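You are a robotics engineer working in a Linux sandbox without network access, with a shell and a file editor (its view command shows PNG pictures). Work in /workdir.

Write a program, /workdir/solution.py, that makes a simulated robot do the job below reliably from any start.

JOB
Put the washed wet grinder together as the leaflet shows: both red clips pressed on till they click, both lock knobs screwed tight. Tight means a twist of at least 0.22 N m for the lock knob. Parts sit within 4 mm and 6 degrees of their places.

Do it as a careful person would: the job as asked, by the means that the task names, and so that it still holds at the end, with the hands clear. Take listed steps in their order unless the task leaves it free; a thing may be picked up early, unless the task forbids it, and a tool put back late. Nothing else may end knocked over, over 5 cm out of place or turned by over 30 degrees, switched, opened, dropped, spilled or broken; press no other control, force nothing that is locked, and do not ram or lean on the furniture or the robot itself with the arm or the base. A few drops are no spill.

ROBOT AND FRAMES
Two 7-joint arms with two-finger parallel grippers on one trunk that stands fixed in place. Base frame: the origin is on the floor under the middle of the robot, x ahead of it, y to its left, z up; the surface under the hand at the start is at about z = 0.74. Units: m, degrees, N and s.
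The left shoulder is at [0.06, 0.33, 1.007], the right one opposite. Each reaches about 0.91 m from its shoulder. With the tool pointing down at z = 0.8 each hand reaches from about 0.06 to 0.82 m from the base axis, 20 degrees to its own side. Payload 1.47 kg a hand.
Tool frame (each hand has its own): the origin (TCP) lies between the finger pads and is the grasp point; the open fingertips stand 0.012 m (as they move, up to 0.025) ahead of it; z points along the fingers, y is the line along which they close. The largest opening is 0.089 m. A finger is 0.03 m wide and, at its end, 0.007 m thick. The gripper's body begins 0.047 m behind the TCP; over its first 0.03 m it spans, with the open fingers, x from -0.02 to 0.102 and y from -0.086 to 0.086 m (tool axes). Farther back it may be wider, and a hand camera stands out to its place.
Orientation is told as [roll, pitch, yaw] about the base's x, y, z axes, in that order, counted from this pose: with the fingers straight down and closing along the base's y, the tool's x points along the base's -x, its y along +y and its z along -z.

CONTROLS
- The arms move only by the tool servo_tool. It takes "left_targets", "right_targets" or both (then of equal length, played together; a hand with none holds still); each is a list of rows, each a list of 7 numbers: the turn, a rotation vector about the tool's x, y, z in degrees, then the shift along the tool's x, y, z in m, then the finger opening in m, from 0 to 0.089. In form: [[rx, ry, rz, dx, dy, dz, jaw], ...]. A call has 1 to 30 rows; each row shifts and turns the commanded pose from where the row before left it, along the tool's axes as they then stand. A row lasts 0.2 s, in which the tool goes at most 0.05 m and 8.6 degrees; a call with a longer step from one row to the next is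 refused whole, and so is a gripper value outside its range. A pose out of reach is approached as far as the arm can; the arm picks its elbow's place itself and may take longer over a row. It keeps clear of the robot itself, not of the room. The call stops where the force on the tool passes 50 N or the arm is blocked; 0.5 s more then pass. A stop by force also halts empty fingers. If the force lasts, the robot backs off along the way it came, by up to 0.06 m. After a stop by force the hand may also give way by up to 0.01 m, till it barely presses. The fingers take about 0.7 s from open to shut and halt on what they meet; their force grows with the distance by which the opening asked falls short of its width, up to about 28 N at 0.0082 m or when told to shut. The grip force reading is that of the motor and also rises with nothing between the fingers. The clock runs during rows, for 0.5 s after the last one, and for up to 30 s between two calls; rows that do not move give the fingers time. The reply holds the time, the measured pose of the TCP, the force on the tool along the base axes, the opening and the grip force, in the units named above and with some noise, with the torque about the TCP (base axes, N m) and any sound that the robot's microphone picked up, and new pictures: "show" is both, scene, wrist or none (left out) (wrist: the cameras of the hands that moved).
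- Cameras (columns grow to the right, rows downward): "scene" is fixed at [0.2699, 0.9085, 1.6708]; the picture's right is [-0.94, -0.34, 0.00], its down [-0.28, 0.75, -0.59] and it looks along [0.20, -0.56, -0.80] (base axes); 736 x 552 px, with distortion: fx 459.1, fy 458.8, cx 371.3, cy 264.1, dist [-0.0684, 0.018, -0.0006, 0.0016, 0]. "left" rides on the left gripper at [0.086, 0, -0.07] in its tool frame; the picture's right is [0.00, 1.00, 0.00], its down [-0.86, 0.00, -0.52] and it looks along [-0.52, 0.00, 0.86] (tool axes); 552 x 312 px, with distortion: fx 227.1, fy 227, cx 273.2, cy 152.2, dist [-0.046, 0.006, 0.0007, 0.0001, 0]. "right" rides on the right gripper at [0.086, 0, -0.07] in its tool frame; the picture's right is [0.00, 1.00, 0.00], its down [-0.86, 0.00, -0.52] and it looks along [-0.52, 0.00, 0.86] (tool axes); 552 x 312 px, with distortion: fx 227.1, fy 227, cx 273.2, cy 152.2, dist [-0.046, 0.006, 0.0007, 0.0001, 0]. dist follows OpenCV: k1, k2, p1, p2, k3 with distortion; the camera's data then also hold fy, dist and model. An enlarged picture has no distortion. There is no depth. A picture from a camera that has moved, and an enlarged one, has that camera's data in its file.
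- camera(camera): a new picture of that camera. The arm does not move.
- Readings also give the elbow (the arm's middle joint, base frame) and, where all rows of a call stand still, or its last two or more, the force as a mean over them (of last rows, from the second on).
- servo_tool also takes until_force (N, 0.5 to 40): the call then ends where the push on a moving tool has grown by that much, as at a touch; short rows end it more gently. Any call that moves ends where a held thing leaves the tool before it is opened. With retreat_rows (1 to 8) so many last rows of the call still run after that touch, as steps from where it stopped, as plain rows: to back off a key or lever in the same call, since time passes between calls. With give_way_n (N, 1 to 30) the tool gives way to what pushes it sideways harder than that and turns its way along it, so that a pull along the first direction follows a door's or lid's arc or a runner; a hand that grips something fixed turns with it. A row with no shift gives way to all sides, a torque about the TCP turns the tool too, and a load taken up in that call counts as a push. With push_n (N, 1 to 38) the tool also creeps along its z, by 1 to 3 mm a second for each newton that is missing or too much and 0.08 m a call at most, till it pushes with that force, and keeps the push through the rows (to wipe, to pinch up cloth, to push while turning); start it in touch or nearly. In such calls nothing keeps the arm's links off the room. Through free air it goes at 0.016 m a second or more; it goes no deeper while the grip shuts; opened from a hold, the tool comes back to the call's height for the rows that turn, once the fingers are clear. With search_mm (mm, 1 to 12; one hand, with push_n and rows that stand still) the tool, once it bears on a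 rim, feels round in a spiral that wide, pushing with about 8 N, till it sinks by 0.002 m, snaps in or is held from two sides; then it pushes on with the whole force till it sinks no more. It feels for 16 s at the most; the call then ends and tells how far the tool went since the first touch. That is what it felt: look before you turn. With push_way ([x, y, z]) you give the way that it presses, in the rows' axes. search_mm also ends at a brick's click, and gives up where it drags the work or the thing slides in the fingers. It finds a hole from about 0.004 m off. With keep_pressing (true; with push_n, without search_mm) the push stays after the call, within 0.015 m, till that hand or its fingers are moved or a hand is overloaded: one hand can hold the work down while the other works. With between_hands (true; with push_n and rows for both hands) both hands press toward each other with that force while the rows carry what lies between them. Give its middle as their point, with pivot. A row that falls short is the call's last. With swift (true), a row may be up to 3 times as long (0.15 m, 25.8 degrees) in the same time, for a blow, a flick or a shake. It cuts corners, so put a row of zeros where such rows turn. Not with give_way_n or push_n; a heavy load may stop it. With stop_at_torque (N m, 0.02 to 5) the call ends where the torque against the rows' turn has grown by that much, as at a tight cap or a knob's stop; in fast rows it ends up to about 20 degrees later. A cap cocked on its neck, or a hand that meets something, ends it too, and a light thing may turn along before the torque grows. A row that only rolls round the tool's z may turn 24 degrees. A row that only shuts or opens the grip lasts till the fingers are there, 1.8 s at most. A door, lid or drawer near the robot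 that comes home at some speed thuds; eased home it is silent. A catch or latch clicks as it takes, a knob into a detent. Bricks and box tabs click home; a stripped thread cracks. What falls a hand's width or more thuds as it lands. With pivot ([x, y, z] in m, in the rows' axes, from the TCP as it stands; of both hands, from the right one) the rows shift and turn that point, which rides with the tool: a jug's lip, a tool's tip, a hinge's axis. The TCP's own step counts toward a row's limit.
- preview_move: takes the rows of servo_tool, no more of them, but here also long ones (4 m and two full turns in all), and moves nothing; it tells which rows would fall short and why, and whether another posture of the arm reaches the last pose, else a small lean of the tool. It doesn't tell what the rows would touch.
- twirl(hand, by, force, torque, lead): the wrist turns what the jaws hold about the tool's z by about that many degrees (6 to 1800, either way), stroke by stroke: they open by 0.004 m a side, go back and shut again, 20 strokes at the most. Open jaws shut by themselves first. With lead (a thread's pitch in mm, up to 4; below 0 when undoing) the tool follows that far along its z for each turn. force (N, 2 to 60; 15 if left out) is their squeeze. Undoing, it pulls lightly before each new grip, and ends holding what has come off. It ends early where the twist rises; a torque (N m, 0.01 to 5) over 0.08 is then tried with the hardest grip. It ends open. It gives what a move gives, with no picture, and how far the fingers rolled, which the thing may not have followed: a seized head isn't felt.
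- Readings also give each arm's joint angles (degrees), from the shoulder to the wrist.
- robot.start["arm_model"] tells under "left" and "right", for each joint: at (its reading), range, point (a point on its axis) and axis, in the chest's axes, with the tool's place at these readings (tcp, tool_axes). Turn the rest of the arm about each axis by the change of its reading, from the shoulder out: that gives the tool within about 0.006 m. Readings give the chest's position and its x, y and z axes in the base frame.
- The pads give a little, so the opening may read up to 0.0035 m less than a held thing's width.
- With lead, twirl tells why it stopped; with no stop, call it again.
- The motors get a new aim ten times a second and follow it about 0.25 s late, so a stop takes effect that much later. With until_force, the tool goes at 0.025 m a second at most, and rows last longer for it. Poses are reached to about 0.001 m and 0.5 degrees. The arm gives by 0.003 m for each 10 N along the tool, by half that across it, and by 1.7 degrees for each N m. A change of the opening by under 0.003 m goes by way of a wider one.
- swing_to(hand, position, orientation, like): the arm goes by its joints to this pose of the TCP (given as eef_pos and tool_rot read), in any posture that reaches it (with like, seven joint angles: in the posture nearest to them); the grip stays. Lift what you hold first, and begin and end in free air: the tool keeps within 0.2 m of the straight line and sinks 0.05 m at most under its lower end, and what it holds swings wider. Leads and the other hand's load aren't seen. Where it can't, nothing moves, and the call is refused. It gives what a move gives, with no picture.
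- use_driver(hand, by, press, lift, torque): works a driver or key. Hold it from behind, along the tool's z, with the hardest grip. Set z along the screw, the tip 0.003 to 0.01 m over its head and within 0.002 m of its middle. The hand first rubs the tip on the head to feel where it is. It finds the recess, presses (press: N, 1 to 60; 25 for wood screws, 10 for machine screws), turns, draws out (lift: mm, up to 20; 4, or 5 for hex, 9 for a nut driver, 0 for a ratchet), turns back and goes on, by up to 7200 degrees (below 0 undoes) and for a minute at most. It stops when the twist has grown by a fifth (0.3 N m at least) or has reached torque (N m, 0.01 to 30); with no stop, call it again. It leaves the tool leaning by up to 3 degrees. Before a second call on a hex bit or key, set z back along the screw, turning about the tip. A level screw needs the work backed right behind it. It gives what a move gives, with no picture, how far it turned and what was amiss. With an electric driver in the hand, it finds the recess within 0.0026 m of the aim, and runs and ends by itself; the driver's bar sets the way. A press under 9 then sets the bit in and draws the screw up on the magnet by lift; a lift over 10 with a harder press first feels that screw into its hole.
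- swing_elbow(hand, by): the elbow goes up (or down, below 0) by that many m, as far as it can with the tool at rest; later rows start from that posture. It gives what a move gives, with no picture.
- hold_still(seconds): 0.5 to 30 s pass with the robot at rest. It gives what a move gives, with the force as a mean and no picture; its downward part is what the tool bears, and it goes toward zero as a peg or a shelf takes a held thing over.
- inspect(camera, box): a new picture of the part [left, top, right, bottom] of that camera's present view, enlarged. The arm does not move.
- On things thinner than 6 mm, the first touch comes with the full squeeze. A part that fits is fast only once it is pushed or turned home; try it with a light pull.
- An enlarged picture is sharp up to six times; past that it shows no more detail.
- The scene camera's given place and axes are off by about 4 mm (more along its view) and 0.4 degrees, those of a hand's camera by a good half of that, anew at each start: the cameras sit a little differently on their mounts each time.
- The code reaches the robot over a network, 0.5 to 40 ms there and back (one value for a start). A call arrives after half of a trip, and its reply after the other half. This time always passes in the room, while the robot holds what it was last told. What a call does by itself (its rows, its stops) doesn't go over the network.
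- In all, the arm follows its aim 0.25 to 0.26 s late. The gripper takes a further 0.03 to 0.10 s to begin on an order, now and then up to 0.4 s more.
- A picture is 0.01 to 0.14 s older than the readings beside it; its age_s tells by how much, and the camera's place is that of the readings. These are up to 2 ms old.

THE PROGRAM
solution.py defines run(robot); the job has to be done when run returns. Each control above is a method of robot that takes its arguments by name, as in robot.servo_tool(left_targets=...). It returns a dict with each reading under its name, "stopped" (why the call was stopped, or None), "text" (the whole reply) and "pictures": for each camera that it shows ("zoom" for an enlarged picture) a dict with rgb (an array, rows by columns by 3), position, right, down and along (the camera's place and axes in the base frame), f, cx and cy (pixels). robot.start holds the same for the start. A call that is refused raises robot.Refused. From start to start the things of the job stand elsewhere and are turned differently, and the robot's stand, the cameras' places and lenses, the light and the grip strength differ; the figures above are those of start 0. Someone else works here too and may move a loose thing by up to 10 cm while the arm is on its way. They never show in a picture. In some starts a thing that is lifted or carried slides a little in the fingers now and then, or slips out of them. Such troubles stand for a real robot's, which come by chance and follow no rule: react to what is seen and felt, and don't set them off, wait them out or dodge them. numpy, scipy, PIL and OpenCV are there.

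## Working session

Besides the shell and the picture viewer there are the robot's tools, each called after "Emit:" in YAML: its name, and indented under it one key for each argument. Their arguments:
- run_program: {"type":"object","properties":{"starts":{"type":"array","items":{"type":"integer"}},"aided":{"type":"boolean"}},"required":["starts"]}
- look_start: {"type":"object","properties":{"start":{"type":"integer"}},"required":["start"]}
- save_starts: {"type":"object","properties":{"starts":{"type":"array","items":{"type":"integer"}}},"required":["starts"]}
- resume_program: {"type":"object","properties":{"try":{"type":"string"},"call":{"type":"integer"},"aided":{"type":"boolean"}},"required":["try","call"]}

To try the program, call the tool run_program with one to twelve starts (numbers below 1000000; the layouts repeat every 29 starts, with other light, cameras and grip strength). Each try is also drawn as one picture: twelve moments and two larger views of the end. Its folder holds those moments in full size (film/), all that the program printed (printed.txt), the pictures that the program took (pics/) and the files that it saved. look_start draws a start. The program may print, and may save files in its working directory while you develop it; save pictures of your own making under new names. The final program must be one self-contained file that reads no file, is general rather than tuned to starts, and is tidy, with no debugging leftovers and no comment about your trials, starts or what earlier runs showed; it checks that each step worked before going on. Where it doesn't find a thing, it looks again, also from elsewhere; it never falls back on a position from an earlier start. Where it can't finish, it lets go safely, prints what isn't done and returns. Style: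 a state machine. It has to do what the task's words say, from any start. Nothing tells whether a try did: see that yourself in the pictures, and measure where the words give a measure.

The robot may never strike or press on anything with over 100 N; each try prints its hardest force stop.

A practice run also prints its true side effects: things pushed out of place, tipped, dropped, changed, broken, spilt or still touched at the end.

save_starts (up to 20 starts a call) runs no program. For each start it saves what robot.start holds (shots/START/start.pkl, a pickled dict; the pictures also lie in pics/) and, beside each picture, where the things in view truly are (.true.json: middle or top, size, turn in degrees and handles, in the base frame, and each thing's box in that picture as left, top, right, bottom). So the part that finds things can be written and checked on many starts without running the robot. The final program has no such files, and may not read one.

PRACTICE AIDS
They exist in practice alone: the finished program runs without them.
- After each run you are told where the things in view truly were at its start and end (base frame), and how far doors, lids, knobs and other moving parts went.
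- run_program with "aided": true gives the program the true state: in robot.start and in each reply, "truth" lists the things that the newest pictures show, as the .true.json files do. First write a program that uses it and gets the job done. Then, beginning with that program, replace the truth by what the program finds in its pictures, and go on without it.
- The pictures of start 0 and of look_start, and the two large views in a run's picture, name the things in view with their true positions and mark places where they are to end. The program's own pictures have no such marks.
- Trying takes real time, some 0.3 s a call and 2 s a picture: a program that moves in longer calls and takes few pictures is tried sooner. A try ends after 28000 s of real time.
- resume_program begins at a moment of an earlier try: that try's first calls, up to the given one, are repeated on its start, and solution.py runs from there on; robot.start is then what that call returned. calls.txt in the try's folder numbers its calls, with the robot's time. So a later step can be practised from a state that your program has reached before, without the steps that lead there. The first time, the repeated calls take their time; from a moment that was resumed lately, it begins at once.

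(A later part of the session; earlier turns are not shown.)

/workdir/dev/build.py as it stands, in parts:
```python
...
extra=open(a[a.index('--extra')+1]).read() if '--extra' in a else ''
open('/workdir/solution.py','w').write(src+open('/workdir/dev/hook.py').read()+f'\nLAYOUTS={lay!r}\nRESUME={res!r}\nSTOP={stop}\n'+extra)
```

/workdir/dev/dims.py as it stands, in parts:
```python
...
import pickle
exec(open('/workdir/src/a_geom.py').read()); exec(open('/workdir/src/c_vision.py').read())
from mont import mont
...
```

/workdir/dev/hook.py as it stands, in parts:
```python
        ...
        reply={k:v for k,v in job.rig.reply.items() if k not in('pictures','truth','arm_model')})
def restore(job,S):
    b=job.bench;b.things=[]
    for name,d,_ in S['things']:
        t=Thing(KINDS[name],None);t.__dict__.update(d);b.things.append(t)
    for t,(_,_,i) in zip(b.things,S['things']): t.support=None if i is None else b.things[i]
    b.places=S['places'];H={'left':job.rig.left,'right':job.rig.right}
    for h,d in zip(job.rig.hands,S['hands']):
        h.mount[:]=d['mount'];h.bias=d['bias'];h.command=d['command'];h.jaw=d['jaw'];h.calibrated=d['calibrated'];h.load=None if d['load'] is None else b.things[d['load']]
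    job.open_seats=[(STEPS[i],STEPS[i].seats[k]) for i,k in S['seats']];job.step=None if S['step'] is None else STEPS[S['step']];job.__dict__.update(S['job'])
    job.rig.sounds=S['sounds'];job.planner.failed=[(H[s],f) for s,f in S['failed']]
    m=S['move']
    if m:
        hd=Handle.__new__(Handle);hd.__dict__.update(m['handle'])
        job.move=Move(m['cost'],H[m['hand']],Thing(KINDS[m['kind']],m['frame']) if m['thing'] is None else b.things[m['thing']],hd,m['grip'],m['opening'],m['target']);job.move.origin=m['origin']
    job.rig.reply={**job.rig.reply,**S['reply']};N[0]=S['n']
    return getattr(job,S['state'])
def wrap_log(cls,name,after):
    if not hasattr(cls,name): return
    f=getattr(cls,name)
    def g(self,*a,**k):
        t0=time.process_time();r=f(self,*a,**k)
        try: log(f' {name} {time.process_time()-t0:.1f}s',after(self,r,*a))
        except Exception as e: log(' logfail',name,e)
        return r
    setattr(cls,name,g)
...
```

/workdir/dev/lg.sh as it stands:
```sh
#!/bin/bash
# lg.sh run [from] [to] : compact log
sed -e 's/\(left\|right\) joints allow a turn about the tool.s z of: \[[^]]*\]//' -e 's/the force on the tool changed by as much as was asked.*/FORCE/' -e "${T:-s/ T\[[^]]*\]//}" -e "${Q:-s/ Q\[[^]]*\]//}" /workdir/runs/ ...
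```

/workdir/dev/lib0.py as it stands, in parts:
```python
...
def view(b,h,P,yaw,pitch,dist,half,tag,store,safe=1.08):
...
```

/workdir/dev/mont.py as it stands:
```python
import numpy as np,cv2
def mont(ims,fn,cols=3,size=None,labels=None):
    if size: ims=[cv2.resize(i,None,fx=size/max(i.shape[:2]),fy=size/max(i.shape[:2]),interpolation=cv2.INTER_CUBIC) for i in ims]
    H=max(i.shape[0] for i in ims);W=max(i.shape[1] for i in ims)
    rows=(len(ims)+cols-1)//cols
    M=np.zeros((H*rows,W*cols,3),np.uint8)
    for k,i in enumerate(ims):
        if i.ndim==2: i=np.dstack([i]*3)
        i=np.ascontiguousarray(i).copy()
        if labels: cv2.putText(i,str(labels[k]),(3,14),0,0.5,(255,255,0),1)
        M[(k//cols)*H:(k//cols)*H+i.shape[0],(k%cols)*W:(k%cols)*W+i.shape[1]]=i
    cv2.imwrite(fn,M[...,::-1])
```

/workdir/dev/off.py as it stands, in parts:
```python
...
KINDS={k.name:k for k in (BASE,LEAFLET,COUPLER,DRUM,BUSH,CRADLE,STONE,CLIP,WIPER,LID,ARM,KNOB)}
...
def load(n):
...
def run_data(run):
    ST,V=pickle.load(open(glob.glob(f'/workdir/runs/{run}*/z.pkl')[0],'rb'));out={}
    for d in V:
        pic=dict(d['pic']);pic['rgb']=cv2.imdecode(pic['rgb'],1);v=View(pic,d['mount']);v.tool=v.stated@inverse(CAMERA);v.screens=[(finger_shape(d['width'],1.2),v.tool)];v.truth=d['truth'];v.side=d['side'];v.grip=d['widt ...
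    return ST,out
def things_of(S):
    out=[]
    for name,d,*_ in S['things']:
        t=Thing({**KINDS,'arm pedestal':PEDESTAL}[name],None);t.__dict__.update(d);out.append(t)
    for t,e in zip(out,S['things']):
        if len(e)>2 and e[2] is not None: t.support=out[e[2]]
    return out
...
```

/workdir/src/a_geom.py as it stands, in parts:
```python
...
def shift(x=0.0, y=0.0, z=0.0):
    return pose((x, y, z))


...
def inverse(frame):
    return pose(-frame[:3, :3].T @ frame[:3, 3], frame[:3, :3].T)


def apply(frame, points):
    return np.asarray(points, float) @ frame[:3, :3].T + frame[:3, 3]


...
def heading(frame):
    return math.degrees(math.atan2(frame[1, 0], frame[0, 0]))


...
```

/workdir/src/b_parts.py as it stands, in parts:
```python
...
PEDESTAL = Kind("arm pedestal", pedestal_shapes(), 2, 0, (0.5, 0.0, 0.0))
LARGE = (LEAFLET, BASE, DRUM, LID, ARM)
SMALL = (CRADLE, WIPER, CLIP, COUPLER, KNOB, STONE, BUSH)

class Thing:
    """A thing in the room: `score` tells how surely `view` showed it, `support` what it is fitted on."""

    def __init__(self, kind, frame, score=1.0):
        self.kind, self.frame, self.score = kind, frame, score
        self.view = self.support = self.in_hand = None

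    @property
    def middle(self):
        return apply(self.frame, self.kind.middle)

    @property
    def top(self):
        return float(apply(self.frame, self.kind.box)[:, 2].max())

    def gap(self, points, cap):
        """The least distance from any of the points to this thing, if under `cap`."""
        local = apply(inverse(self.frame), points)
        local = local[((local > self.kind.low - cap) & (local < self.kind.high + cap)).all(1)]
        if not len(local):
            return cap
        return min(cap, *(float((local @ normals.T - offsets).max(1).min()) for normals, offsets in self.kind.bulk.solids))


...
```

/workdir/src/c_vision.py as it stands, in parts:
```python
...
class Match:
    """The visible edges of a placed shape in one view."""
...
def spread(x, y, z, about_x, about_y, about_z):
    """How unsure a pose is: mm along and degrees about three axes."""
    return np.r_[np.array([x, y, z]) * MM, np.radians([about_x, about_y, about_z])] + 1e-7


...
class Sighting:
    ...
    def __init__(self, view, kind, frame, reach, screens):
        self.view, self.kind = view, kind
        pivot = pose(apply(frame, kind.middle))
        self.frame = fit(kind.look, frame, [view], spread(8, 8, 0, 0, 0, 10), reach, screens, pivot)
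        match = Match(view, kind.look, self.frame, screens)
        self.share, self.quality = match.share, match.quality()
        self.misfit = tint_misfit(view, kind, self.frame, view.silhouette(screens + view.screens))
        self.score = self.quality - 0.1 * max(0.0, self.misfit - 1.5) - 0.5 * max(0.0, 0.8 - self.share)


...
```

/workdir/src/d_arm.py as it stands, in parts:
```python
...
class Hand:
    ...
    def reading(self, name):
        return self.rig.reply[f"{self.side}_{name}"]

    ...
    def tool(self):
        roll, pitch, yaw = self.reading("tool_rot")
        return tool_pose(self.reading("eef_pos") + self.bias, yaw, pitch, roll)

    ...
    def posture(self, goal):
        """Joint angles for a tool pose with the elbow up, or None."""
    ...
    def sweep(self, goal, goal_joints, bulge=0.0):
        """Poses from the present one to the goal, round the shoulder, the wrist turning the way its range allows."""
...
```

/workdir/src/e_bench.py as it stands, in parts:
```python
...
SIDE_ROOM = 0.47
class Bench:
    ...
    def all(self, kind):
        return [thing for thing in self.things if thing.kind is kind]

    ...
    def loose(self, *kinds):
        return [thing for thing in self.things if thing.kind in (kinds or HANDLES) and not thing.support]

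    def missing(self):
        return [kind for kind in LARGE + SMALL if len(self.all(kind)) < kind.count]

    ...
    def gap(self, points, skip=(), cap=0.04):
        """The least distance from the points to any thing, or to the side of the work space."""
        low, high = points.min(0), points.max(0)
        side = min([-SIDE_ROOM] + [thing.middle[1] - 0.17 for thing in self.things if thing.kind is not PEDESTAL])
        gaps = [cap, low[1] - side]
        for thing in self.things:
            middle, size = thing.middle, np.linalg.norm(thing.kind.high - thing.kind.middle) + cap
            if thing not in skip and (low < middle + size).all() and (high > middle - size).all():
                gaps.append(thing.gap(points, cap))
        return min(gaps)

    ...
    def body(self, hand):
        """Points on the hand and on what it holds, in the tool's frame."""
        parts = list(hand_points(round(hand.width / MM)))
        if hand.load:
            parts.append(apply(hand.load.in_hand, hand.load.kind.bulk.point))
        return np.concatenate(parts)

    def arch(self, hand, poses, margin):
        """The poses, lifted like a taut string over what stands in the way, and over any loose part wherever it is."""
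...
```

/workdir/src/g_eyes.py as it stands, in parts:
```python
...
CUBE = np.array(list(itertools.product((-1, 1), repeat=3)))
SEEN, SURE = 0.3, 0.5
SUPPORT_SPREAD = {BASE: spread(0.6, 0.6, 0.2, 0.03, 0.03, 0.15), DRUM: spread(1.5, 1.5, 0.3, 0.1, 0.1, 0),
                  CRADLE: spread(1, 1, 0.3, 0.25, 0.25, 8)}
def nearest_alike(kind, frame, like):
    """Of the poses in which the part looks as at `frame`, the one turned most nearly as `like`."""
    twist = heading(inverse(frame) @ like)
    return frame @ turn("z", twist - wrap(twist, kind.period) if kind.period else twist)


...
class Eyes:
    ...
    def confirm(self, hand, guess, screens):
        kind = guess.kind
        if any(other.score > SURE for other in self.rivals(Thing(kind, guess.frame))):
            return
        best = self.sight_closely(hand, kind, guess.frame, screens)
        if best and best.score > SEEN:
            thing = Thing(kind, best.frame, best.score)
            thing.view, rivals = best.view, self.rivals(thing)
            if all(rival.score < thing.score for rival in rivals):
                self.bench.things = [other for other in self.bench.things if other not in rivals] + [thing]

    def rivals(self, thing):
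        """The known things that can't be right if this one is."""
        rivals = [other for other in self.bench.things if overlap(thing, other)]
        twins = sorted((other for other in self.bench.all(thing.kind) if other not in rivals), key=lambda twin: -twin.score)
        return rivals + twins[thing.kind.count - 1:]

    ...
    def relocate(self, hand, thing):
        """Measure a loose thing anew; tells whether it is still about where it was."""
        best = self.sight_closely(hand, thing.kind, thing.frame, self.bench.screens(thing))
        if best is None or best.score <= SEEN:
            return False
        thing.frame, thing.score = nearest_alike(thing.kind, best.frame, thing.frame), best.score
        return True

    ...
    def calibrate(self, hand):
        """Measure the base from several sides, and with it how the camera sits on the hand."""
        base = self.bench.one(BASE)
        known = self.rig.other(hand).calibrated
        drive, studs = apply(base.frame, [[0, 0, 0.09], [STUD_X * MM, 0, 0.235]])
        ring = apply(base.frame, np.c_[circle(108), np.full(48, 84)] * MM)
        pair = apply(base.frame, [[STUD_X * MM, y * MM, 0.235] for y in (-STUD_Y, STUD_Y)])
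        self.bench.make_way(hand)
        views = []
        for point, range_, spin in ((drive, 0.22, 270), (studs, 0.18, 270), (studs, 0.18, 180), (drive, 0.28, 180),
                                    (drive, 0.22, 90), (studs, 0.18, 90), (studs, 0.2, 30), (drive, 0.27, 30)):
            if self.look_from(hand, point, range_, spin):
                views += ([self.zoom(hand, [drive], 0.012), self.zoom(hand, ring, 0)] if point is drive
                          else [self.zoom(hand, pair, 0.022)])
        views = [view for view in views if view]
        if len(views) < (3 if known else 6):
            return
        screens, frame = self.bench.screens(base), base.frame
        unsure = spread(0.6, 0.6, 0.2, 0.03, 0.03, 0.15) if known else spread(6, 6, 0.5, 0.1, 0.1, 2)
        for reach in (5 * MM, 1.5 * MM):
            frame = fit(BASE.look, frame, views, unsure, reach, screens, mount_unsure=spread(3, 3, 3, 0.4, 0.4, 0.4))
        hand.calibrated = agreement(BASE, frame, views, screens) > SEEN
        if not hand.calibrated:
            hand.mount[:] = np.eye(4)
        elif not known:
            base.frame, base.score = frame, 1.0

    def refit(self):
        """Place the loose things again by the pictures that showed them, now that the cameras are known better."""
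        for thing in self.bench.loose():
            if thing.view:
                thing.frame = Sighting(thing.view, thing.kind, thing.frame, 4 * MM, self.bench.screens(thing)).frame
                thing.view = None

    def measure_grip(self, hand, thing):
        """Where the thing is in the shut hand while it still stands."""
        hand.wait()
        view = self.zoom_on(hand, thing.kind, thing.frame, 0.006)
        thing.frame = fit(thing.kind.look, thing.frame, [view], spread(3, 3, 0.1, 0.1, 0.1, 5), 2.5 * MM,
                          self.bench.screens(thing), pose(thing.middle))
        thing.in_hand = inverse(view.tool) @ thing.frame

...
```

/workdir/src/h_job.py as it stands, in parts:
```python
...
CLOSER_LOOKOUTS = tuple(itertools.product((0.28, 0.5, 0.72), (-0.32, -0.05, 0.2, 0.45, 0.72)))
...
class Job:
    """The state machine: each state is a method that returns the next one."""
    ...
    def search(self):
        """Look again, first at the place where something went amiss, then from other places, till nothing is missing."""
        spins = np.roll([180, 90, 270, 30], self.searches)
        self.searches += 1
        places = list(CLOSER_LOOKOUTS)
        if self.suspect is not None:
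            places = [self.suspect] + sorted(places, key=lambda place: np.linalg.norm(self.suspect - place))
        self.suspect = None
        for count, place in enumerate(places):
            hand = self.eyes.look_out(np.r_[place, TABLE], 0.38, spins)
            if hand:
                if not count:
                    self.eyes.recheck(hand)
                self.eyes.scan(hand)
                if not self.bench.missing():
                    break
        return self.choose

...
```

Emit:
run_program:
  starts: [0,8,9,14]
  aided: true

```text
start 0: the program ran to its end; ended at 8 s after 3 calls; force stops 0; side effects: none; picture: runs/021_start0/film.png
truly, at the start (base frame, m): black coupler middle [0.283, 0.078, 0.748], turned -94.0 degrees; grinder drum middle [0.319, 0.51, 0.795], turned -96.0 degrees; white bush middle [0.227, 0.139, 0.746], turned -31.0 degrees; roller cradle middle [0.301, -0.171, 0.799], turned -81.0 degrees; roller stone middle [0.634, 0.033, 0.768], turned 146.0 degrees; green wiper middle [0.216, 0.666, 0.762], turned -53.0 degrees; roller stone middle [0.483, -0.36, 0.768], turned -71.0 degrees; green wiper middle [0.553, 0.69, 0.762], turned -95.0 degrees; drum lid middle [0.574, 0.484, 0.752], turned -179.0 degrees; lock arm middle [0.594, -0.15, 0.746], turned -84.0 degrees; red clip middle [0.3, 0.287, 0.749], turned -77.0 degrees; red clip middle [0.403, -0.037, 0.749], turned -56.0 degrees; lock knob middle [0.351, -0.343, 0.751], turned 172.0 degrees; lock knob middle [0.451, -0.127, 0.751], turned -144.0 degrees; grinder base middle [0.45, 0.184, 0.864], turned -90.0 degrees
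truly, at the end (base frame, m): black coupler middle [0.283, 0.078, 0.748], turned -94.0 degrees; grinder drum middle [0.319, 0.51, 0.795], turned -96.0 degrees; white bush middle [0.227, 0.139, 0.746], turned -31.0 degrees; roller cradle middle [0.301, -0.171, 0.799], turned -81.0 degrees; roller stone middle [0.634, 0.033, 0.768], turned 146.0 degrees; green wiper middle [0.216, 0.666, 0.762], turned -53.0 degrees; roller stone middle [0.483, -0.36, 0.768], turned -71.0 degrees; green wiper middle [0.553, 0.69, 0.762], turned -95.0 degrees; drum lid middle [0.574, 0.484, 0.752], turned -179.0 degrees; lock arm middle [0.594, -0.15, 0.746], turned -84.0 degrees; red clip middle [0.3, 0.287, 0.749], turned -77.0 degrees; red clip middle [0.403, -0.037, 0.749], turned -56.0 degrees; lock knob middle [0.351, -0.343, 0.751], turned 172.0 degrees; lock knob middle [0.451, -0.127, 0.751], turned -144.0 degrees
survey: the right hand has no way to its resting place
search: the right hand has no way to its resting place
search: the right hand has no way to its resting place
search: the right hand has no way to its resting place
search: the right hand has no way to its resting place
search: the right hand has no way to its resting place
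search: the right hand has no way to its resting place
search: the right hand has no way to its resting place
search: the right hand has no way to its resting place
Not done: black coupler, grinder drum, white bush, roller cradle, roller stone, roller stone, red clip, red clip, green wiper, green wiper, drum lid, lock arm, lock knob, lock knob
open seats 14 calls 3 real 14 cpu 7

start 8: the program ran to its end; ended at 172 s after 112 calls; force stops 0; side effects: none; picture: runs/021_start8/film.png
truly, at the start (base frame, m): black coupler middle [0.407, 0.207, 0.748], turned 14.0 degrees; grinder drum middle [0.469, 0.577, 0.795], turned -78.0 degrees; white bush middle [0.443, 0.134, 0.746], turned 13.0 degrees; roller cradle middle [0.459, -0.08, 0.799], turned -85.0 degrees; roller stone middle [0.779, 0.052, 0.768], turned -133.0 degrees; green wiper middle [0.405, 0.793, 0.762], turned -141.0 degrees; roller stone middle [0.393, -0.238, 0.768], turned 164.0 degrees; green wiper middle [0.616, 0.76, 0.762], turned 151.0 degrees; drum lid middle [0.736, 0.53, 0.752], turned -179.0 degrees; lock arm middle [0.733, -0.159, 0.746], turned -173.0 degrees; red clip middle [0.402, 0.123, 0.749], turned -15.0 degrees; red clip middle [0.447, 0.078, 0.749], turned -88.0 degrees; lock knob middle [0.611, -0.328, 0.751], turned -35.0 degrees; lock knob middle [0.489, -0.261, 0.751], turned -101.0 degrees; grinder base middle [0.6, 0.234, 0.864], turned -90.0 degrees
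truly, at the end (base frame, m): black coupler middle [0.407, 0.207, 0.748], turned 14.0 degrees; grinder drum middle [0.469, 0.577, 0.795], turned -78.0 degrees; white bush middle [0.443, 0.134, 0.746], turned 13.0 degrees; roller cradle middle [0.459, -0.08, 0.799], turned -85.0 degrees; roller stone middle [0.779, 0.052, 0.768], turned -133.0 degrees; green wiper middle [0.405, 0.793, 0.762], turned -141.0 degrees; roller stone middle [0.393, -0.238, 0.768], turned 164.0 degrees; green wiper middle [0.616, 0.76, 0.762], turned 151.0 degrees; drum lid middle [0.736, 0.53, 0.752], turned -179.0 degrees; lock arm middle [0.733, -0.159, 0.746], turned -173.0 degrees; red clip middle [0.402, 0.123, 0.749], turned -15.0 degrees; red clip middle [0.447, 0.078, 0.749], turned -88.0 degrees; lock knob middle [0.611, -0.328, 0.751], turned -35.0 degrees; lock knob middle [0.489, -0.261, 0.751], turned -101.0 degrees; grinder base middle [0.6, 0.234, 0.864], turned -90.0 degrees
open seats 14 calls 112 real 279 cpu 79

start 9: the program ran to its end; ended at 193 s after 137 calls; force stops 0; side effects: none; picture: runs/021_start9/film.png
truly, at the start (base frame, m): black coupler middle [0.268, 0.066, 0.748], turned 92.0 degrees; grinder drum middle [0.353, 0.515, 0.795], turned -90.0 degrees; white bush middle [0.22, 0.252, 0.746], turned 109.0 degrees; roller cradle middle [0.299, -0.106, 0.799], turned -87.0 degrees; roller stone middle [0.36, -0.299, 0.768], turned -92.0 degrees; green wiper middle [0.57, 0.71, 0.762], turned 157.0 degrees; roller stone middle [0.64, 0.047, 0.768], turned 82.0 degrees; green wiper middle [0.389, 0.778, 0.762], turned -13.0 degrees; drum lid middle [0.602, 0.545, 0.752], turned -90.0 degrees; lock arm middle [0.542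, -0.131, 0.746], turned -23.0 degrees; red clip middle [0.284, 0.127, 0.749], turned 178.0 degrees; red clip middle [0.299, 0.274, 0.749], turned 122.0 degrees; lock knob middle [0.496, -0.272, 0.751], turned -135.0 degrees; lock knob middle [0.287, -0.291, 0.751], turned -176.0 degrees; grinder base middle [0.45, 0.184, 0.864], turned -90.0 degrees
truly, at the end (base frame, m): black coupler middle [0.268, 0.066, 0.748], turned 92.0 degrees; grinder drum middle [0.353, 0.515, 0.795], turned -90.0 degrees; white bush middle [0.22, 0.252, 0.746], turned 109.0 degrees; roller cradle middle [0.299, -0.106, 0.799], turned -87.0 degrees; roller stone middle [0.36, -0.299, 0.768], turned -92.0 degrees; green wiper middle [0.57, 0.71, 0.762], turned 157.0 degrees; roller stone middle [0.64, 0.047, 0.768], turned 82.0 degrees; green wiper middle [0.389, 0.778, 0.762], turned -13.0 degrees; drum lid middle [0.602, 0.545, 0.752], turned -90.0 degrees; lock arm middle [0.542, -0.131, 0.746], turned -23.0 degrees; red clip middle [0.284, 0.127, 0.749], turned 178.0 degrees; red clip middle [0.299, 0.274, 0.749], turned 122.0 degrees; lock knob middle [0.496, -0.272, 0.751], turned -135.0 degrees; grinder base middle [0.45, 0.184, 0.864], turned -90.0 degrees; leaflet middle [0.819, 0.26, 0.873], turned -90.0 degrees
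open seats 14 calls 137 real 323 cpu 88

start 14: the program ran to its end; ended at 172 s after 103 calls; force stops 0; side effects: none; picture: runs/021_start14/film.png
truly, at the start (base frame, m): black coupler middle [0.417, 0.257, 0.748], turned -107.0 degrees; grinder drum middle [0.465, 0.495, 0.795], turned -99.0 degrees; white bush middle [0.425, 0.129, 0.746], turned -84.0 degrees; roller cradle middle [0.438, -0.152, 0.799], turned -92.0 degrees; roller stone middle [0.57, -0.087, 0.768], turned -79.0 degrees; green wiper middle [0.445, 0.691, 0.762], turned -73.0 degrees; roller stone middle [0.574, -0.185, 0.768], turned -79.0 degrees; green wiper middle [0.694, 0.684, 0.762], turned 171.0 degrees; drum lid middle [0.783, 0.46, 0.752], turned 2.0 degrees; lock arm middle [0.68, -0.184, 0.746], turned -90.0 degrees; red clip middle [0.385, 0.007, 0.749], turned 149.0 degrees; red clip middle [0.434, 0.195, 0.749], turned 91.0 degrees; lock knob middle [0.452, -0.43, 0.751], turned 109.0 degrees; lock knob middle [0.56, -0.368, 0.751], turned -137.0 degrees; grinder base middle [0.6, 0.134, 0.864], turned -90.0 degrees
truly, at the end (base frame, m): black coupler middle [0.417, 0.257, 0.748], turned -107.0 degrees; grinder drum middle [0.465, 0.495, 0.795], turned -99.0 degrees; white bush middle [0.425, 0.129, 0.746], turned -84.0 degrees; roller cradle middle [0.438, -0.152, 0.799], turned -92.0 degrees; roller stone middle [0.57, -0.087, 0.768], turned -79.0 degrees; green wiper middle [0.445, 0.691, 0.762], turned -73.0 degrees; roller stone middle [0.574, -0.185, 0.768], turned -79.0 degrees; green wiper middle [0.694, 0.684, 0.762], turned 171.0 degrees; drum lid middle [0.783, 0.46, 0.752], turned 2.0 degrees; lock arm middle [0.68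, -0.184, 0.746], turned -90.0 degrees; red clip middle [0.385, 0.007, 0.749], turned 149.0 degrees; red clip middle [0.434, 0.195, 0.749], turned 91.0 degrees; lock knob middle [0.452, -0.43, 0.751], turned 109.0 degrees; lock knob middle [0.56, -0.368, 0.751], turned -137.0 degrees; grinder base middle [0.6, 0.134, 0.864], turned -90.0 degrees; leaflet middle [0.899, 0.075, 0.873], turned -102.0 degrees
open seats 14 calls 103 real 284 cpu 91
```

```bash
cd /workdir; cat runs/021_start0/log.txt | cut -c1-250 | head -12; dev/lg.sh 021_start9 | grep -v "^  [0-9]" | cut -c1-200
```

```text
== survey #0 n0 real 0 cpu 1
  1 t2 swing r n0 {'by': 0.15} p[470.3 -435.3 302.6] F[0.2 0.2 0.4] T[0.0 0.0 0.0] w88.7 g0 Q[-68.7 -16.9 47.7 115.9 12.8 76.0 154.6] right hand out of reach, approached as far as the arm can: row 1
  2 t7 servo l n24  p[330.2 549.7 360.0] F[0.0 -0.4 -0.7] T[1.0 2.0 -2.0] w89.1 g0 Q[-20.6 -25.9 -14.1 119.0 -5.9 86.2 -33.0] 
  3 t8 swing r n0 {'by': 0.15} p[470.3 -435.3 302.5] F[0.0 -0.4 0.0] T[0.0 -1.0 0.0] w88.7 g0 Q[-47.8 -12.6 30.1 116.1 6.5 74.9 160.0] right hand out of reach, approached as far as the arm can: row 1
!! SETBACK the right hand has no way to its resting place
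== recover #1 n3 real 9 cpu 2
== search #2 n3 real 9 cpu 2
!! SETBACK the right hand has no way to its resting place

    leaflet 0.20 [720.4 380.0 0.0] h-89.5 l0.0  missing ['grinder base', 'grinder drum', 'drum lid', 'lock arm', 'roller cradle', 'green wiper', 'red clip', 'black coupler', 'lock knob', 'roller stone', 'white bush']
== recover #3 n3 real 9 cpu 3
== search #4 n3 real 9 cpu 3
== survey #0 n0 real 0 cpu 1
 sight_closely 0.2s grinder base 0.76 q0.76 m0.4 s0.83 [451.8 225.6 -0.0] h-90.2 l0.0 true [450.0 229.0 0.0] h-90.0 l0.0 tilt0
 sight_closely 0.1s drum lid 0.87 q0.87 m1.2 s0.93 [603.8 539.8 0.0] h-0.7 l0.0 true [602.0 545.0 0.0] h-90.0 l0.0 tilt0
 sight_closely 1.5s roller cradle 0.62 q0.62 m1.1 s0.97 [300.6 -110.2 0.0] h93.1 l0.0 true [299.0 -106.0 0.0] h-87.0 l0.0 tilt0
 sight_closely 0.2s red clip 0.85 q0.85 m1.3 s1.00 [285.1 122.8 -0.0] h-2.2 l0.0 true [284.0 127.0 0.0] h178.0 l0.0 tilt0
 sight_closely 0.2s red clip 0.81 q0.81 m0.5 s1.00 [300.6 269.2 -0.0] h122.8 l0.0 true [299.0 274.0 0.0] h122.0 l0.0 tilt0
 sight_closely 0.2s black coupler 0.81 q0.82 m1.6 s1.00 [269.5 61.9 0.0] h1.5 l0.0 true [268.0 66.0 0.0] h92.0 l0.0 tilt0
 sight_closely 0.6s roller stone 0.16 q0.16 m1.5 s1.00 [426.6 469.6 -0.0] h37.1 l0.0 true [640.0 47.0 0.0] h82.0 l0.0 tilt0
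 scan 20.2s ['grinder drum', 'lock arm', 'green wiper', 'lock knob', 'roller stone', 'white bush']
 sight_closely 0.2s leaflet 0.58 q0.83 m0.6 s0.31 [726.5 259.2 -0.0] h-90.4 l0.0 
 sight_closely 0.1s grinder drum 0.65 q0.65 m0.4 s0.90 [356.2 514.2 0.0] h-0.3 l0.0 true [353.0 515.0 0.0] h-90.0 l0.0 tilt0
 sight_closely 0.1s green wiper 0.74 q0.74 m0.7 s1.00 [386.9 766.9 0.0] h-12.7 l0.0 true [381.4 767.4 0.0] h-13.0 l0.0 tilt0
 sight_closely 0.2s green wiper 0.56 q0.56 m0.8 s0.99 [582.8 718.8 -0.0] h151.8 l0.0 true [579.3 719.1 0.0] h157.0 l0.0 tilt0
 scan 6.3s ['lock arm', 'lock knob', 'roller stone', 'white bush']
 sight_closely 0.4s lock knob 0.20 q0.50 m2.3 s0.36 [654.3 369.4 0.0] h0.0 l0.0 true [496.0 -272.0 0.0] h-135.0 l0.0 tilt0
 sight_closely 0.4s lock knob 0.11 q0.23 m2.6 s0.77 [817.8 907.6 0.0] h-0.9 l0.0 true [496.0 -272.0 0.0] h-135.0 l0.0 tilt0
 scan 5.2s ['lock arm', 'lock knob', 'roller stone', 'white bush']
 sight_closely 0.2s lock arm 0.84 q0.84 m0.3 s1.00 [461.7 -100.9 0.0] h-22.8 l0.0 true [461.5 -96.8 0.0] h-23.0 l0.0 tilt0
 sight_closely 0.2s lock knob 0.56 q0.56 m0.0 s1.00 [497.0 -276.5 0.0] h-1.5 l0.0 true [496.0 -272.0 0.0] h-135.0 l0.0 tilt0
 sight_closely 0.6s roller stone 0.53 q0.53 m0.6 s1.00 [641.6 43.1 -0.0] h81.8 l0.0 true [640.0 47.0 0.0] h82.0 l0.0 tilt0
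 sight_closely 0.9s roller stone 0.12 q0.12 m0.8 s0.97 [363.5 -142.2 -0.0] h31.1 l0.0 true [360.0 -299.0 0.0] h-92.0 l0.0 tilt0
 scan 7.5s ['lock knob', 'roller stone', 'white bush']
 sight_closely 0.3s lock knob 0.17 q0.17 m0.6 s0.86 [375.4 -299.2 -0.0] h9.5 l0.0 true [287.0 -291.0 0.0] h-176.0 l0.0 tilt0
 sight_closely 0.7s roller stone 0.23 q0.23 m0.4 s0.87 [491.1 -64.9 -0.0] h67.5 l0.0 true [640.0 47.0 0.0] h82.0 l0.0 tilt0
 sight_closely 0.7s roller stone 0.13 q0.26 m1.6 s0.54 [362.8 -301.3 -0.0] h34.5 l0.0 true [360.0 -299.0 0.0] h-92.0 l0.0 tilt0
 scan 5.6s ['lock knob', 'roller stone', 'white bush']
 sight_closely 0.3s lock knob 0.51 q0.51 m1.2 s1.00 [283.2 -293.0 0.0] h-3.7 l0.0 true [287.0 -291.0 0.0] h-176.0 l0.0 tilt0
 sight_closely 0.4s roller stone 0.41 q0.41 m0.6 s1.00 [357.1 -301.8 0.0] h86.8 l0.0 true [360.0 -299.0 0.0] h-92.0 l0.0 tilt0
 sight_closely 0.3s white bush 0.12 q0.12 m0.9 s1.00 [242.2 -270.8 0.0] h-0.5 l0.0 true [220.0 252.0 0.0] h109.0 l0.0 tilt0
 scan 4.6s ['white bush']
== search #1 n53 real 162 cpu 54
 sight_closely 1.5s roller cradle 0.27 q0.27 m0.6 s1.00 [296.2 -98.2 0.0] h90.4 l0.0 true [299.0 -106.0 0.0] h-87.0 l0.0 tilt0
 sight_closely 0.6s black coupler 0.64 q0.64 m1.5 s1.00 [265.8 72.2 0.0] h91.5 l0.0 true [268.0 66.0 0.0] h92.0 l0.0 tilt0
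 sight_closely 0.2s lock knob 0.49 q0.49 m1.2 s1.00 [284.3 -291.0 0.0] h3.0 l0.0 true [287.0 -291.0 0.0] h-176.0 l0.0 tilt0
 sight_closely 0.6s roller stone 0.44 q0.44 m0.4 s1.00 [358.2 -299.5 0.0] h87.5 l0.0 true [360.0 -299.0 0.0] h-92.0 l0.0 tilt0
 sight_closely 0.4s roller cradle 0.57 q0.57 m0.5 s1.00 [297.4 -102.2 0.0] h92.5 l0.0 true [299.0 -106.0 0.0] h-87.0 l0.0 tilt0
 sight_closely 0.4s lock knob 0.51 q0.51 m1.0 s1.00 [284.4 -290.6 0.0] h-2.4 l0.0 true [287.0 -291.0 0.0] h-176.0 l0.0 tilt0
 sight_closely 0.8s roller stone 0.43 q0.43 m0.4 s1.00 [358.4 -299.5 0.0] h87.5 l0.0 true [360.0 -299.0 0.0] h-92.0 l0.0 tilt0
 sight_closely 0.6s roller stone 0.28 q0.28 m1.2 s1.00 [395.0 -533.4 -0.0] h9.2 l0.0 true [360.0 -299.0 0.0] h-92.0 l0.0 tilt0
 scan 9.2s ['white bush']
 scan 3.4s ['white bush']
 sight_closely 0.3s white bush 0.84 q0.84 m0.8 s1.00 [220.9 247.3 -0.0] h1.2 l0.0 true [220.0 252.0 0.0] h109.0 l0.0 tilt0
 scan 3.9s []

    grinder base 0.76 [451.8 225.6 -0.0] h-90.2 l0.0 true [450.0 229.0 0.0] h-90.0 l0.0 tilt0
    drum lid 0.87 [603.8 539.8 0.0] h-0.7 l0.0 true [602.0 545.0 0.0] h-90.0 l0.0 tilt0
    red clip 0.85 [285.1 122.8 -0.0] h-2.2 l0.0 true [284.0 127.0 0.0] h178.0 l0.0 tilt0
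    red clip 0.81 [300.6 269.2 -0.0] h122.8 l0.0 true [299.0 274.0 0.0] h122.0 l0.0 tilt0
    black coupler 0.64 [265.8 72.2 0.0] h1.5 l0.0 true [268.0 66.0 0.0] h92.0 l0.0 tilt0
    leaflet 0.58 [726.5 259.2 -0.0] h-90.4 l0.0 true [722.5 260.0 0.0] h-90.0 l0.0 tilt0
    grinder drum 0.65 [356.2 514.2 0.0] h-0.3 l0.0 true [353.0 515.0 0.0] h-90.0 l0.0 tilt0
    green wiper 0.74 [386.9 766.9 0.0] h-12.7 l0.0 true [381.4 767.4 0.0] h-13.0 l0.0 tilt0
    green wiper 0.56 [582.8 718.8 -0.0] h151.8 l0.0 true [579.3 719.1 0.0] h157.0 l0.0 tilt0
    lock arm 0.84 [461.7 -100.9 0.0] h-22.8 l0.0 true [461.5 -96.8 0.0] h-23.0 l0.0 tilt0
    lock knob 0.56 [497.0 -276.5 0.0] h-1.5 l0.0 true [496.0 -272.0 0.0] h-135.0 l0.0 tilt0
    roller stone 0.53 [641.6 43.1 -0.0] h81.8 l0.0 true [640.0 47.0 0.0] h82.0 l0.0 tilt0
    roller stone 0.44 [358.2 -299.5 0.0] h87.5 l0.0 true [360.0 -299.0 0.0] h-92.0 l0.0 tilt0
    roller cradle 0.57 [297.4 -102.2 0.0] h92.5 l0.0 true [299.0 -106.0 0.0] h-87.0 l0.0 tilt0
    lock knob 0.51 [284.4 -290.6 0.0] h-2.4 l0.0 true [287.0 -291.0 0.0] h-176.0 l0.0 tilt0
    white bush 0.84 [220.9 247.3 -0.0] h1.2 l0.0 true [220.0 252.0 0.0] h109.0 l0.0 tilt0 missing []
== choose #2 n77 real 225 cpu 75
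== calibrate #3 n77 real 225 cpu 75
 calibrate 4.0s True [0.62 0.84 0.81 0.86 0.59 0.86 0.54 0.85 0.76 0.8  0.41 0.85] mount [-2.1 0.9 0.8][-0.2 -0.1 0.0] base [450.2 229.2 -0.1] h-90.1 l0.2 true [450.0 229.0 0.0] h-90.0 l0.0 tilt0
 calibrate 4.5s True [0.65 0.82 0.78 0.87 0.58 0.86 0.6  0.84 0.82 0.74 0.63 0.86] mount [-0.4 -2.3 4.5][-0.1 0.0 -0.1] base [450.2 229.2 -0.1] h-90.1 l0.2 true [450.0 229.0 0.0] h-90.0 l0.0 tilt0
 refit 1.6s 
    grinder base 1.00 [450.2 229.2 -0.1] h-90.1 l0.2 true [450.0 229.0 0.0] h-90.0 l0.0 tilt0
    drum lid 0.87 [602.9 543.4 0.0] h-0.8 l0.0 true [602.0 545.0 0.0] h-90.0 l0.0 tilt0
    red clip 0.85 [283.7 126.6 -0.0] h-2.2 l0.0 true [284.0 127.0 0.0] h178.0 l0.0 tilt0
    red clip 0.81 [301.7 269.5 -0.0] h126.3 l0.0 true [299.0 274.0 0.0] h122.0 l0.0 tilt0
    black coupler 0.64 [267.3 68.1 0.0] h11.6 l0.0 true [268.0 66.0 0.0] h92.0 l0.0 tilt0
    leaflet 0.58 [726.5 259.2 -0.0] h-90.4 l0.0 true [722.5 260.0 0.0] h-90.0 l0.0 tilt0
    grinder drum 0.65 [352.5 514.3 -0.0] h-2.9 l0.0 true [353.0 515.0 0.0] h-90.0 l0.0 tilt0
    green wiper 0.74 [383.9 766.2 0.0] h-11.2 l0.0 true [381.4 767.4 0.0] h-13.0 l0.0 tilt0
    green wiper 0.56 [577.8 717.9 -0.0] h156.9 l0.0 true [579.3 719.1 0.0] h157.0 l0.0 tilt0
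    lock arm 0.84 [459.8 -96.8 0.0] h-22.6 l0.0 true [461.5 -96.8 0.0] h-23.0 l0.0 tilt0
    lock knob 0.56 [495.4 -271.6 0.0] h-0.9 l0.0 true [496.0 -272.0 0.0] h-135.0 l0.0 tilt0
    roller stone 0.53 [639.8 46.5 -0.0] h81.6 l0.0 true [640.0 47.0 0.0] h82.0 l0.0 tilt0
    roller stone 0.44 [359.0 -299.6 0.0] h87.4 l0.0 true [360.0 -299.0 0.0] h-92.0 l0.0 tilt0
    roller cradle 0.57 [298.9 -104.9 0.0] h92.9 l0.0 true [299.0 -106.0 0.0] h-87.0 l0.0 tilt0
    lock knob 0.51 [286.2 -290.9 0.0] h-1.8 l0.0 true [287.0 -291.0 0.0] h-176.0 l0.0 tilt0
    white bush 0.84 [221.3 247.1 -0.0] h1.1 l0.0 true [220.0 252.0 0.0] h109.0 l0.0 tilt0 missing []
== choose #4 n137 real 319 cpu 85
 PLAN 3s black coupler left cost 1.9 pitch 0  from [267.3 68.1 0.0] h11.6 l0.0 to [450.4 229.0 84.9] h89.9 l0.2
```

```bash
cd /workdir; for n in 8 14; do W=260 dev/lg.sh 021_start$n | grep -v "^  [0-9]" | grep -v sight_closely; done
```

```text
== survey #0 n0 real 0 cpu 1
 scan 18.2s ['grinder base', 'drum lid', 'lock arm', 'roller cradle', 'green wiper', 'lock knob', 'roller stone']
 scan 14.6s ['grinder base', 'lock arm', 'roller cradle', 'green wiper', 'lock knob', 'roller stone']
 scan 10.2s ['lock arm', 'roller cradle', 'lock knob', 'roller stone']
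 scan 14.0s ['lock knob']
 scan 3.7s []
 scan 1.2s []
== calibrate #1 n61 real 191 cpu 66
 calibrate 4.3s True [0.5  0.84 0.82 0.86 0.46 0.84 0.59 0.86 0.78 0.76 0.46 0.82] mount [0.4 -2.2 -1.7][-0.1 0.2 0.2] base [599.1 280.6 -0.1] h-90.1 l0.1 true [600.0 279.0 0.0] h-90.0 l0.0 tilt0
 calibrate 3.5s True [0.44 0.82 0.71 0.84 0.46 0.82 0.78 0.81] mount [-1.7 -0.3 0.6][-0.1 0.3 -0.1] base [599.1 280.6 -0.1] h-90.1 l0.1 true [600.0 279.0 0.0] h-90.0 l0.0 tilt0
 refit 1.4s 
    grinder drum 0.51 [468.4 576.2 -0.0] h4.1 l0.0 true [469.0 577.0 0.0] h-78.0 l0.0 tilt0
    red clip 0.81 [445.7 78.5 -0.0] h91.6 l0.0 true [447.0 78.0 0.0] h-88.0 l0.0 tilt0
    red clip 0.70 [400.4 123.4 -0.0] h-13.8 l0.0 true [402.0 123.0 0.0] h-15.0 l0.0 tilt0
    black coupler 0.87 [405.7 207.1 -0.0] h14.0 l0.0 true [407.0 207.0 0.0] h14.0 l0.0 tilt0
    white bush 0.93 [441.8 134.8 -0.0] h-3.1 l0.0 true [443.0 134.0 0.0] h13.0 l0.0 tilt0
    drum lid 0.87 [727.4 533.5 -0.0] h0.3 l0.0 true [736.0 530.0 0.0] h-179.0 l0.0 tilt0
    green wiper 0.72 [398.8 804.6 -0.0] h-146.0 l0.0 true [401.3 805.5 0.0] h-141.0 l0.0 tilt0
    leaflet 0.52 [868.2 313.1 -0.0] h-90.0 l0.0 true [872.5 310.0 0.0] h-90.0 l0.0 tilt0
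    grinder base 1.00 [599.1 280.6 -0.1] h-90.1 l0.1 true [600.0 279.0 0.0] h-90.0 l0.0 tilt0
    green wiper 0.69 [624.6 768.6 0.0] h150.6 l0.0 true [626.2 768.1 0.0] h151.0 l0.0 tilt0
    lock arm 0.80 [819.3 -144.8 -0.0] h-173.1 l0.0 true [819.8 -148.3 0.0] h-173.0 l0.0 tilt0
    roller cradle 0.56 [457.7 -79.5 -0.0] h95.4 l0.0 true [459.0 -80.0 0.0] h-85.0 l0.0 tilt0
    lock knob 0.58 [488.2 -255.9 -0.0] h-1.9 l0.0 true [489.0 -261.0 0.0] h-101.0 l0.0 tilt0
    roller stone 0.51 [392.9 -233.7 -0.0] h163.3 l0.0 true [393.0 -238.0 0.0] h164.0 l0.0 tilt0
    roller stone 0.58 [778.4 51.7 -0.0] h46.3 l0.0 true [779.0 52.0 0.0] h-133.0 l0.0 tilt0
    lock knob 0.57 [610.3 -327.8 0.0] h-0.3 l0.0 true [611.0 -328.0 0.0] h-35.0 l0.0 tilt0 missing []
== choose #2 n112 real 275 cpu 75
 PLAN 4s black coupler left cost 1.8 pitch 0  from [405.7 207.1 -0.0] h14.0 l0.0 to [599.2 280.7 84.9] h89.9 l0.1
== survey #0 n0 real 0 cpu 1
 scan 19.5s ['grinder base', 'drum lid', 'lock arm', 'roller cradle', 'green wiper', 'lock knob', 'roller stone']
 scan 12.8s ['grinder base', 'drum lid', 'lock arm', 'roller cradle', 'green wiper', 'lock knob', 'roller stone']
 scan 14.1s ['grinder base', 'lock arm', 'roller cradle', 'lock knob', 'roller stone']
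 scan 17.0s ['lock knob']
 scan 2.9s ['lock knob']
 scan 5.0s []
== calibrate #1 n53 real 192 cpu 75
 calibrate 4.2s True [0.4  0.82 0.86 0.89 0.47 0.83 0.52 0.85 0.79 0.84 0.37 0.81] mount [-0.9 -1.8 -2.1][0.1 -0.1 0.1] base [600.1 178.8 0.2] h-90.0 l0.0 true [600.0 179.0 0.0] h-90.0 l0.0 tilt0
 calibrate 3.0s True [0.4  0.82 0.83 0.82 0.47 0.83 0.78 0.8 ] mount [0.5 -0.8 -5.7][0.3 -0.2 0.1] base [600.1 178.8 0.2] h-90.0 l0.0 true [600.0 179.0 0.0] h-90.0 l0.0 tilt0
 refit 1.7s 
    grinder drum 0.72 [465.3 493.4 -0.0] h3.9 l0.0 true [465.0 495.0 0.0] h-99.0 l0.0 tilt0
    red clip 0.85 [384.6 6.1 -0.0] h149.8 l0.0 true [385.0 7.0 0.0] h149.0 l0.0 tilt0
    red clip 0.79 [433.7 194.1 -0.0] h91.4 l0.0 true [434.0 195.0 0.0] h91.0 l0.0 tilt0
    black coupler 0.86 [414.7 255.7 -0.0] h75.9 l0.0 true [417.0 257.0 0.0] h-107.0 l0.0 tilt0
    white bush 0.95 [424.7 127.6 -0.0] h3.8 l0.0 true [425.0 129.0 0.0] h-84.0 l0.0 tilt0
    green wiper 0.70 [432.4 690.0 -0.0] h-72.5 l0.0 true [432.1 692.3 0.0] h-73.0 l0.0 tilt0
    drum lid 0.88 [783.0 459.2 0.0] h-0.8 l0.0 true [783.0 460.0 0.0] h2.0 l0.0 tilt0
    green wiper 0.64 [699.9 694.1 -0.0] h171.8 l0.0 true [700.8 695.1 0.0] h171.0 l0.0 tilt0
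    roller stone 0.31 [559.8 408.6 -0.0] h148.4 l0.0 true [570.0 -87.0 0.0] h-79.0 l0.0 tilt0
    leaflet 0.67 [802.1 92.9 -0.0] h-102.2 l0.0 true [804.6 95.1 0.0] h-102.0 l0.0 tilt0
    grinder base 1.00 [600.1 178.8 0.2] h-90.0 l0.0 true [600.0 179.0 0.0] h-90.0 l0.0 tilt0
    lock arm 0.80 [679.9 -95.6 -0.0] h-90.0 l0.0 true [680.0 -96.5 0.0] h-90.0 l0.0 tilt0
    roller cradle 0.58 [437.8 -152.7 -0.0] h88.5 l0.0 true [438.0 -152.0 0.0] h-92.0 l0.0 tilt0
    roller stone 0.49 [573.8 -184.8 -0.0] h101.0 l0.0 true [574.0 -185.0 0.0] h-79.0 l0.0 tilt0
    lock knob 0.59 [560.3 -368.9 -0.0] h8.6 l0.0 true [560.0 -368.0 0.0] h-137.0 l0.0 tilt0
    lock knob 0.62 [452.9 -432.0 -0.0] h-1.9 l0.0 true [452.0 -430.0 0.0] h109.0 l0.0 tilt0 missing []
== choose #2 n103 real 277 cpu 84
 PLAN 7s black coupler left cost 2.5 pitch 12  from [414.7 255.7 -0.0] h75.9 l0.0 to [600.0 178.8 85.2] h90.0 l0.0
```

```bash
cd /workdir; export OMP_NUM_THREADS=1 OPENBLAS_NUM_THREADS=1; cat >> dev/off.py <<'EOF'
def job_at(run,idx):
    import io,os
    ST,V=pickle.load(open(glob.glob(f'/workdir/runs/{run}*/z.pkl')[0],'rb'))
    class R: start=ST['start']
    job=Job(R());src=open('/workdir/dev/hook.py').read();a=src.index('def restore');b=src.index('def wrap_log')
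    g=dict(globals());g['KINDS']={**KINDS,'arm pedestal':PEDESTAL};g['N']=[0];exec(src[a:b],g);g['restore'](job,ST['list'][idx]);return job
EOF
cat > /tmp/t8.py <<'EOF'
exec(open('/workdir/dev/off.py').read())
job=job_at('021_start0',2);h=job.rig.right;b=job.bench
print(np.degrees(h.joints),h.tool[:3,3])
gj=h.posture(h.park);print(np.degrees(gj))
poses=b.arch(h,h.sweep(h.park,gj,0),0.03)
print(poses and len(poses))
P=h.sweep(h.park,gj,0)
for f in P: print(f[:3,3].round(3),round(heading(f)),b.gap(apply(f,b.body(h))))
EOF
python3 /tmp/t8.py; python3 - <<'EOF'
import pickle
for n in range(15):
    s=pickle.load(open(f'/workdir/shots/{n}/start.pkl','rb'));print(n,s['left_eef_pos'],s['right_eef_pos'],s['right_joint angles'],s['right_elbow'])
EOF
```

```text
[-47.8 -12.6  30.1 116.1   6.5  74.9 160. ] [ 0.47026848 -0.43525712  1.04246211]
[ -0.00815288 -39.85154622  -0.00189982 129.19392543   0.00309681  90.65095158  -0.02106266]
None
[ 0.47  -0.435  1.042] 180 -0.05125712084392986
[ 0.464 -0.428  1.045] -171 -0.0448878296664007
[ 0.457 -0.421  1.049] -161 -0.0363367706757215
[ 0.45  -0.414  1.052] -152 -0.025644174467174707
[ 0.444 -0.407  1.055] -142 -0.013758034573607969
[ 0.437 -0.4    1.058] -133 -0.018883934006472036
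[ 0.43  -0.394  1.061] -123 -0.02179656143692854
[ 0.422 -0.388  1.064] -114 -0.022471823109787015
[ 0.415 -0.382  1.067] -104 -0.020873530592657896
[ 0.408 -0.376  1.07 ] -95 -0.01650775438067248
[ 0.4   -0.371  1.073] -85 -0.010948066756449992
[ 0.393 -0.365  1.076] -76 -0.004195791618421318
[ 0.385 -0.36   1.079] -66 0.005319995811987999
[ 0.377 -0.355  1.082] -57 0.0171027194042509
[ 0.37  -0.351  1.085] -47 0.031113545564092127
[ 0.362 -0.346  1.088] -38 0.04
[ 0.354 -0.342  1.091] -28 0.04
[ 0.346 -0.338  1.094] -19 0.04
[ 0.338 -0.334  1.097] -9 0.04
[ 0.33 -0.33  1.1 ] 0 0.04
0 [0.4628, 0.0012, 1.04] [0.4703, -0.4353, 1.0415] [-78.7, -20.9, 55.1, 115.6, 17.4, 77.3, 150.7] [0.0875, -0.2487, 1.288]
1 [0.3851, 0.0712, 1.1405] [0.379, -0.2653, 1.0697] [73.0, -45.1, -40.9, 126.1, -27.7, 91.0, -139.0] [0.0434, -0.5105, 1.2444]
2 [0.5057, 0.0831, 1.0953] [0.3762, -0.2693, 1.1321] [75.7, -43.1, -38.7, 114.7, -25.8, 100.4, -139.6] [0.051, -0.5051, 1.2516]
3 [0.3706, 0.1264, 1.1337] [0.3495, -0.1762, 1.1397] [63.9, -30.8, -24.4, 113.7, -12.2, 94.7, -138.3] [0.0307, -0.4369, 1.2844]
4 [0.4806, 0.1269, 1.0393] [0.4258, -0.1814, 1.0535] [83.1, -27.8, -49.0, 118.7, -20.9, 81.0, -138.9] [0.0854, -0.4406, 1.2814]
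5 [0.449, 0.112, 1.0413] [0.3868, -0.2539, 1.0912] [75.2, -41.9, -41.0, 120.9, -26.0, 92.8, -139.2] [0.0526, -0.4969, 1.2523]
6 [0.3803, 0.0928, 1.0597] [0.4342, -0.2421, 1.0348] [92.1, -44.9, -57.1, 121.7, -36.4, 87.4, -133.6] [0.1113, -0.5147, 1.2355]
7 [0.4181, 0.199, 1.0509] [0.3653, -0.1409, 1.1419] [57.7, -22.7, -19.4, 109.0, -7.4, 92.6, -140.6] [0.0386, -0.3967, 1.2983]
8 [0.3774, 0.1041, 1.0967] [0.4224, -0.2768, 1.0741] [63.7, -32.0, -41.6, 120.0, -20.6, 85.4, -151.5] [0.0369, -0.4551, 1.277]
9 [0.3804, 0.0931, 1.1393] [0.419, -0.1963, 1.0474] [81.4, -31.0, -48.0, 121.5, -22.9, 81.2, -138.5] [0.0802, -0.4554, 1.2743]
10 [0.3804, 0.0929, 1.08] [0.4993, -0.3914, 1.07] [-92.4, -27.6, 68.0, 106.4, 25.6, 85.2, 150.7] [0.115, -0.2131, 1.2759]
11 [0.3906, 0.0279, 1.0829] [0.441, -0.3733, 1.0701] [-60.8, -27.4, 42.7, 118.1, 18.3, 83.1, 156.3] [0.0417, -0.2264, 1.2837]
12 [0.4476, 0.1172, 1.0421] [0.3967, -0.2379, 1.1025] [77.2, -38.0, -42.0, 117.0, -24.3, 92.8, -139.4] [0.0592, -0.485, 1.2605]
13 [0.3736, 0.1175, 1.1414] [0.4211, -0.1921, 1.0413] [82.1, -30.3, -48.8, 121.9, -22.7, 79.9, -138.3] [0.0846, -0.4552, 1.2791]
14 [0.3846, 0.0729, 1.0988] [0.3263, -0.217, 1.1396] [63.9, -39.6, -24.4, 118.4, -15.4, 98.3, -137.7] [0.0114, -0.4727, 1.2632]
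```

```bash
cd /workdir; python3 - <<'EOF'
def sub(p,a,b,n=1):
    s=open(p).read();assert a in s,(p,a);open(p,'w').write(s.replace(a,b) if n==0 else s.replace(a,b,n))
E='/workdir/src/e_bench.py';G='/workdir/src/g_eyes.py';H='/workdir/src/h_job.py';B='/workdir/src/b_parts.py'
sub(E,'''        side = min([-SIDE_ROOM] + [thing.middle[1] - 0.17 for thing in self.things if thing.kind is not PEDESTAL])
''','''        side = min(-SIDE_ROOM, self.rig.right.reading("eef_pos")[1] - 0.12,
                   *[thing.middle[1] - 0.17 for thing in self.things if thing.kind is not PEDESTAL])
''')
sub(E,'''        return [kind for kind in LARGE + SMALL if len(self.all(kind)) < kind.count]''','''        """The kinds of which too few have been seen clearly."""
        return [kind for kind in LARGE + SMALL if sum(thing.score > CLEAR for thing in self.all(kind)) < kind.count]''')
sub(B,'''class Thing:
    """A thing in the room: `score` tells how surely `view` showed it, `support` what it is fitted on."""''','''SEEN, CLEAR, SURE = 0.3, 0.37, 0.5


class Thing:
    """A thing in the room: `score` tells how surely it was seen, `support` what it is fitted on."""''')
sub(B,"self.view = self.support","self.sighting = self.support")
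sub(G,"SEEN, SURE = 0.3, 0.5\n","")
sub(G,"thing.view, rivals = best.view, self.rivals(thing)","thing.sighting, rivals = best, self.rivals(thing)")
sub(G,'''        thing.frame, thing.score = nearest_alike(thing.kind, best.frame, thing.frame), best.score
''','''        thing.frame, thing.score, thing.sighting = nearest_alike(thing.kind, best.frame, thing.frame), best.score, best
''')
s=open(G).read();a=s.index('    def refit');b=s.index('    def measure_grip')
open(G,'w').write(s[:a]+'''    def replace(self):
        """Place the things anew along their lines of sight, now that the cameras are known better."""
        for thing in self.bench.loose():
            if thing.sighting:
                eye, middle = thing.sighting.view.eye, thing.middle
                ray = apply(thing.sighting.view.frame, thing.sighting.line) - eye
                thing.frame = shift(*(eye + ray * (middle[2] - eye[2]) / ray[2] - middle)) @ thing.frame

'''+s[b:])
sub(G,"def replace(self)","def refit(self)")
sub('/workdir/src/c_vision.py','''        match = Match(view, kind.look, self.frame, screens)
        self.share''','''        self.line = apply(inverse(view.frame) @ self.frame, kind.middle)
        match = Match(view, kind.look, self.frame, screens)
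        self.share''')
sub(G,"spread(6, 6, 0.5, 0.1, 0.1, 2)","spread(6, 6, 0.5, 0.01, 0.01, 2)")
sub(H,'''        places = list(CLOSER_LOOKOUTS)
        if self.suspect is not None:''','''        places = list(CLOSER_LOOKOUTS)
        doubtful = [thing.middle[:2] for thing in self.bench.loose() if thing.score <= CLEAR]
        if self.suspect is None and doubtful:
            self.suspect = doubtful[0]
        if self.suspect is not None:''')
EOF
python3 dev/build.py
```

```text
(no output)
```

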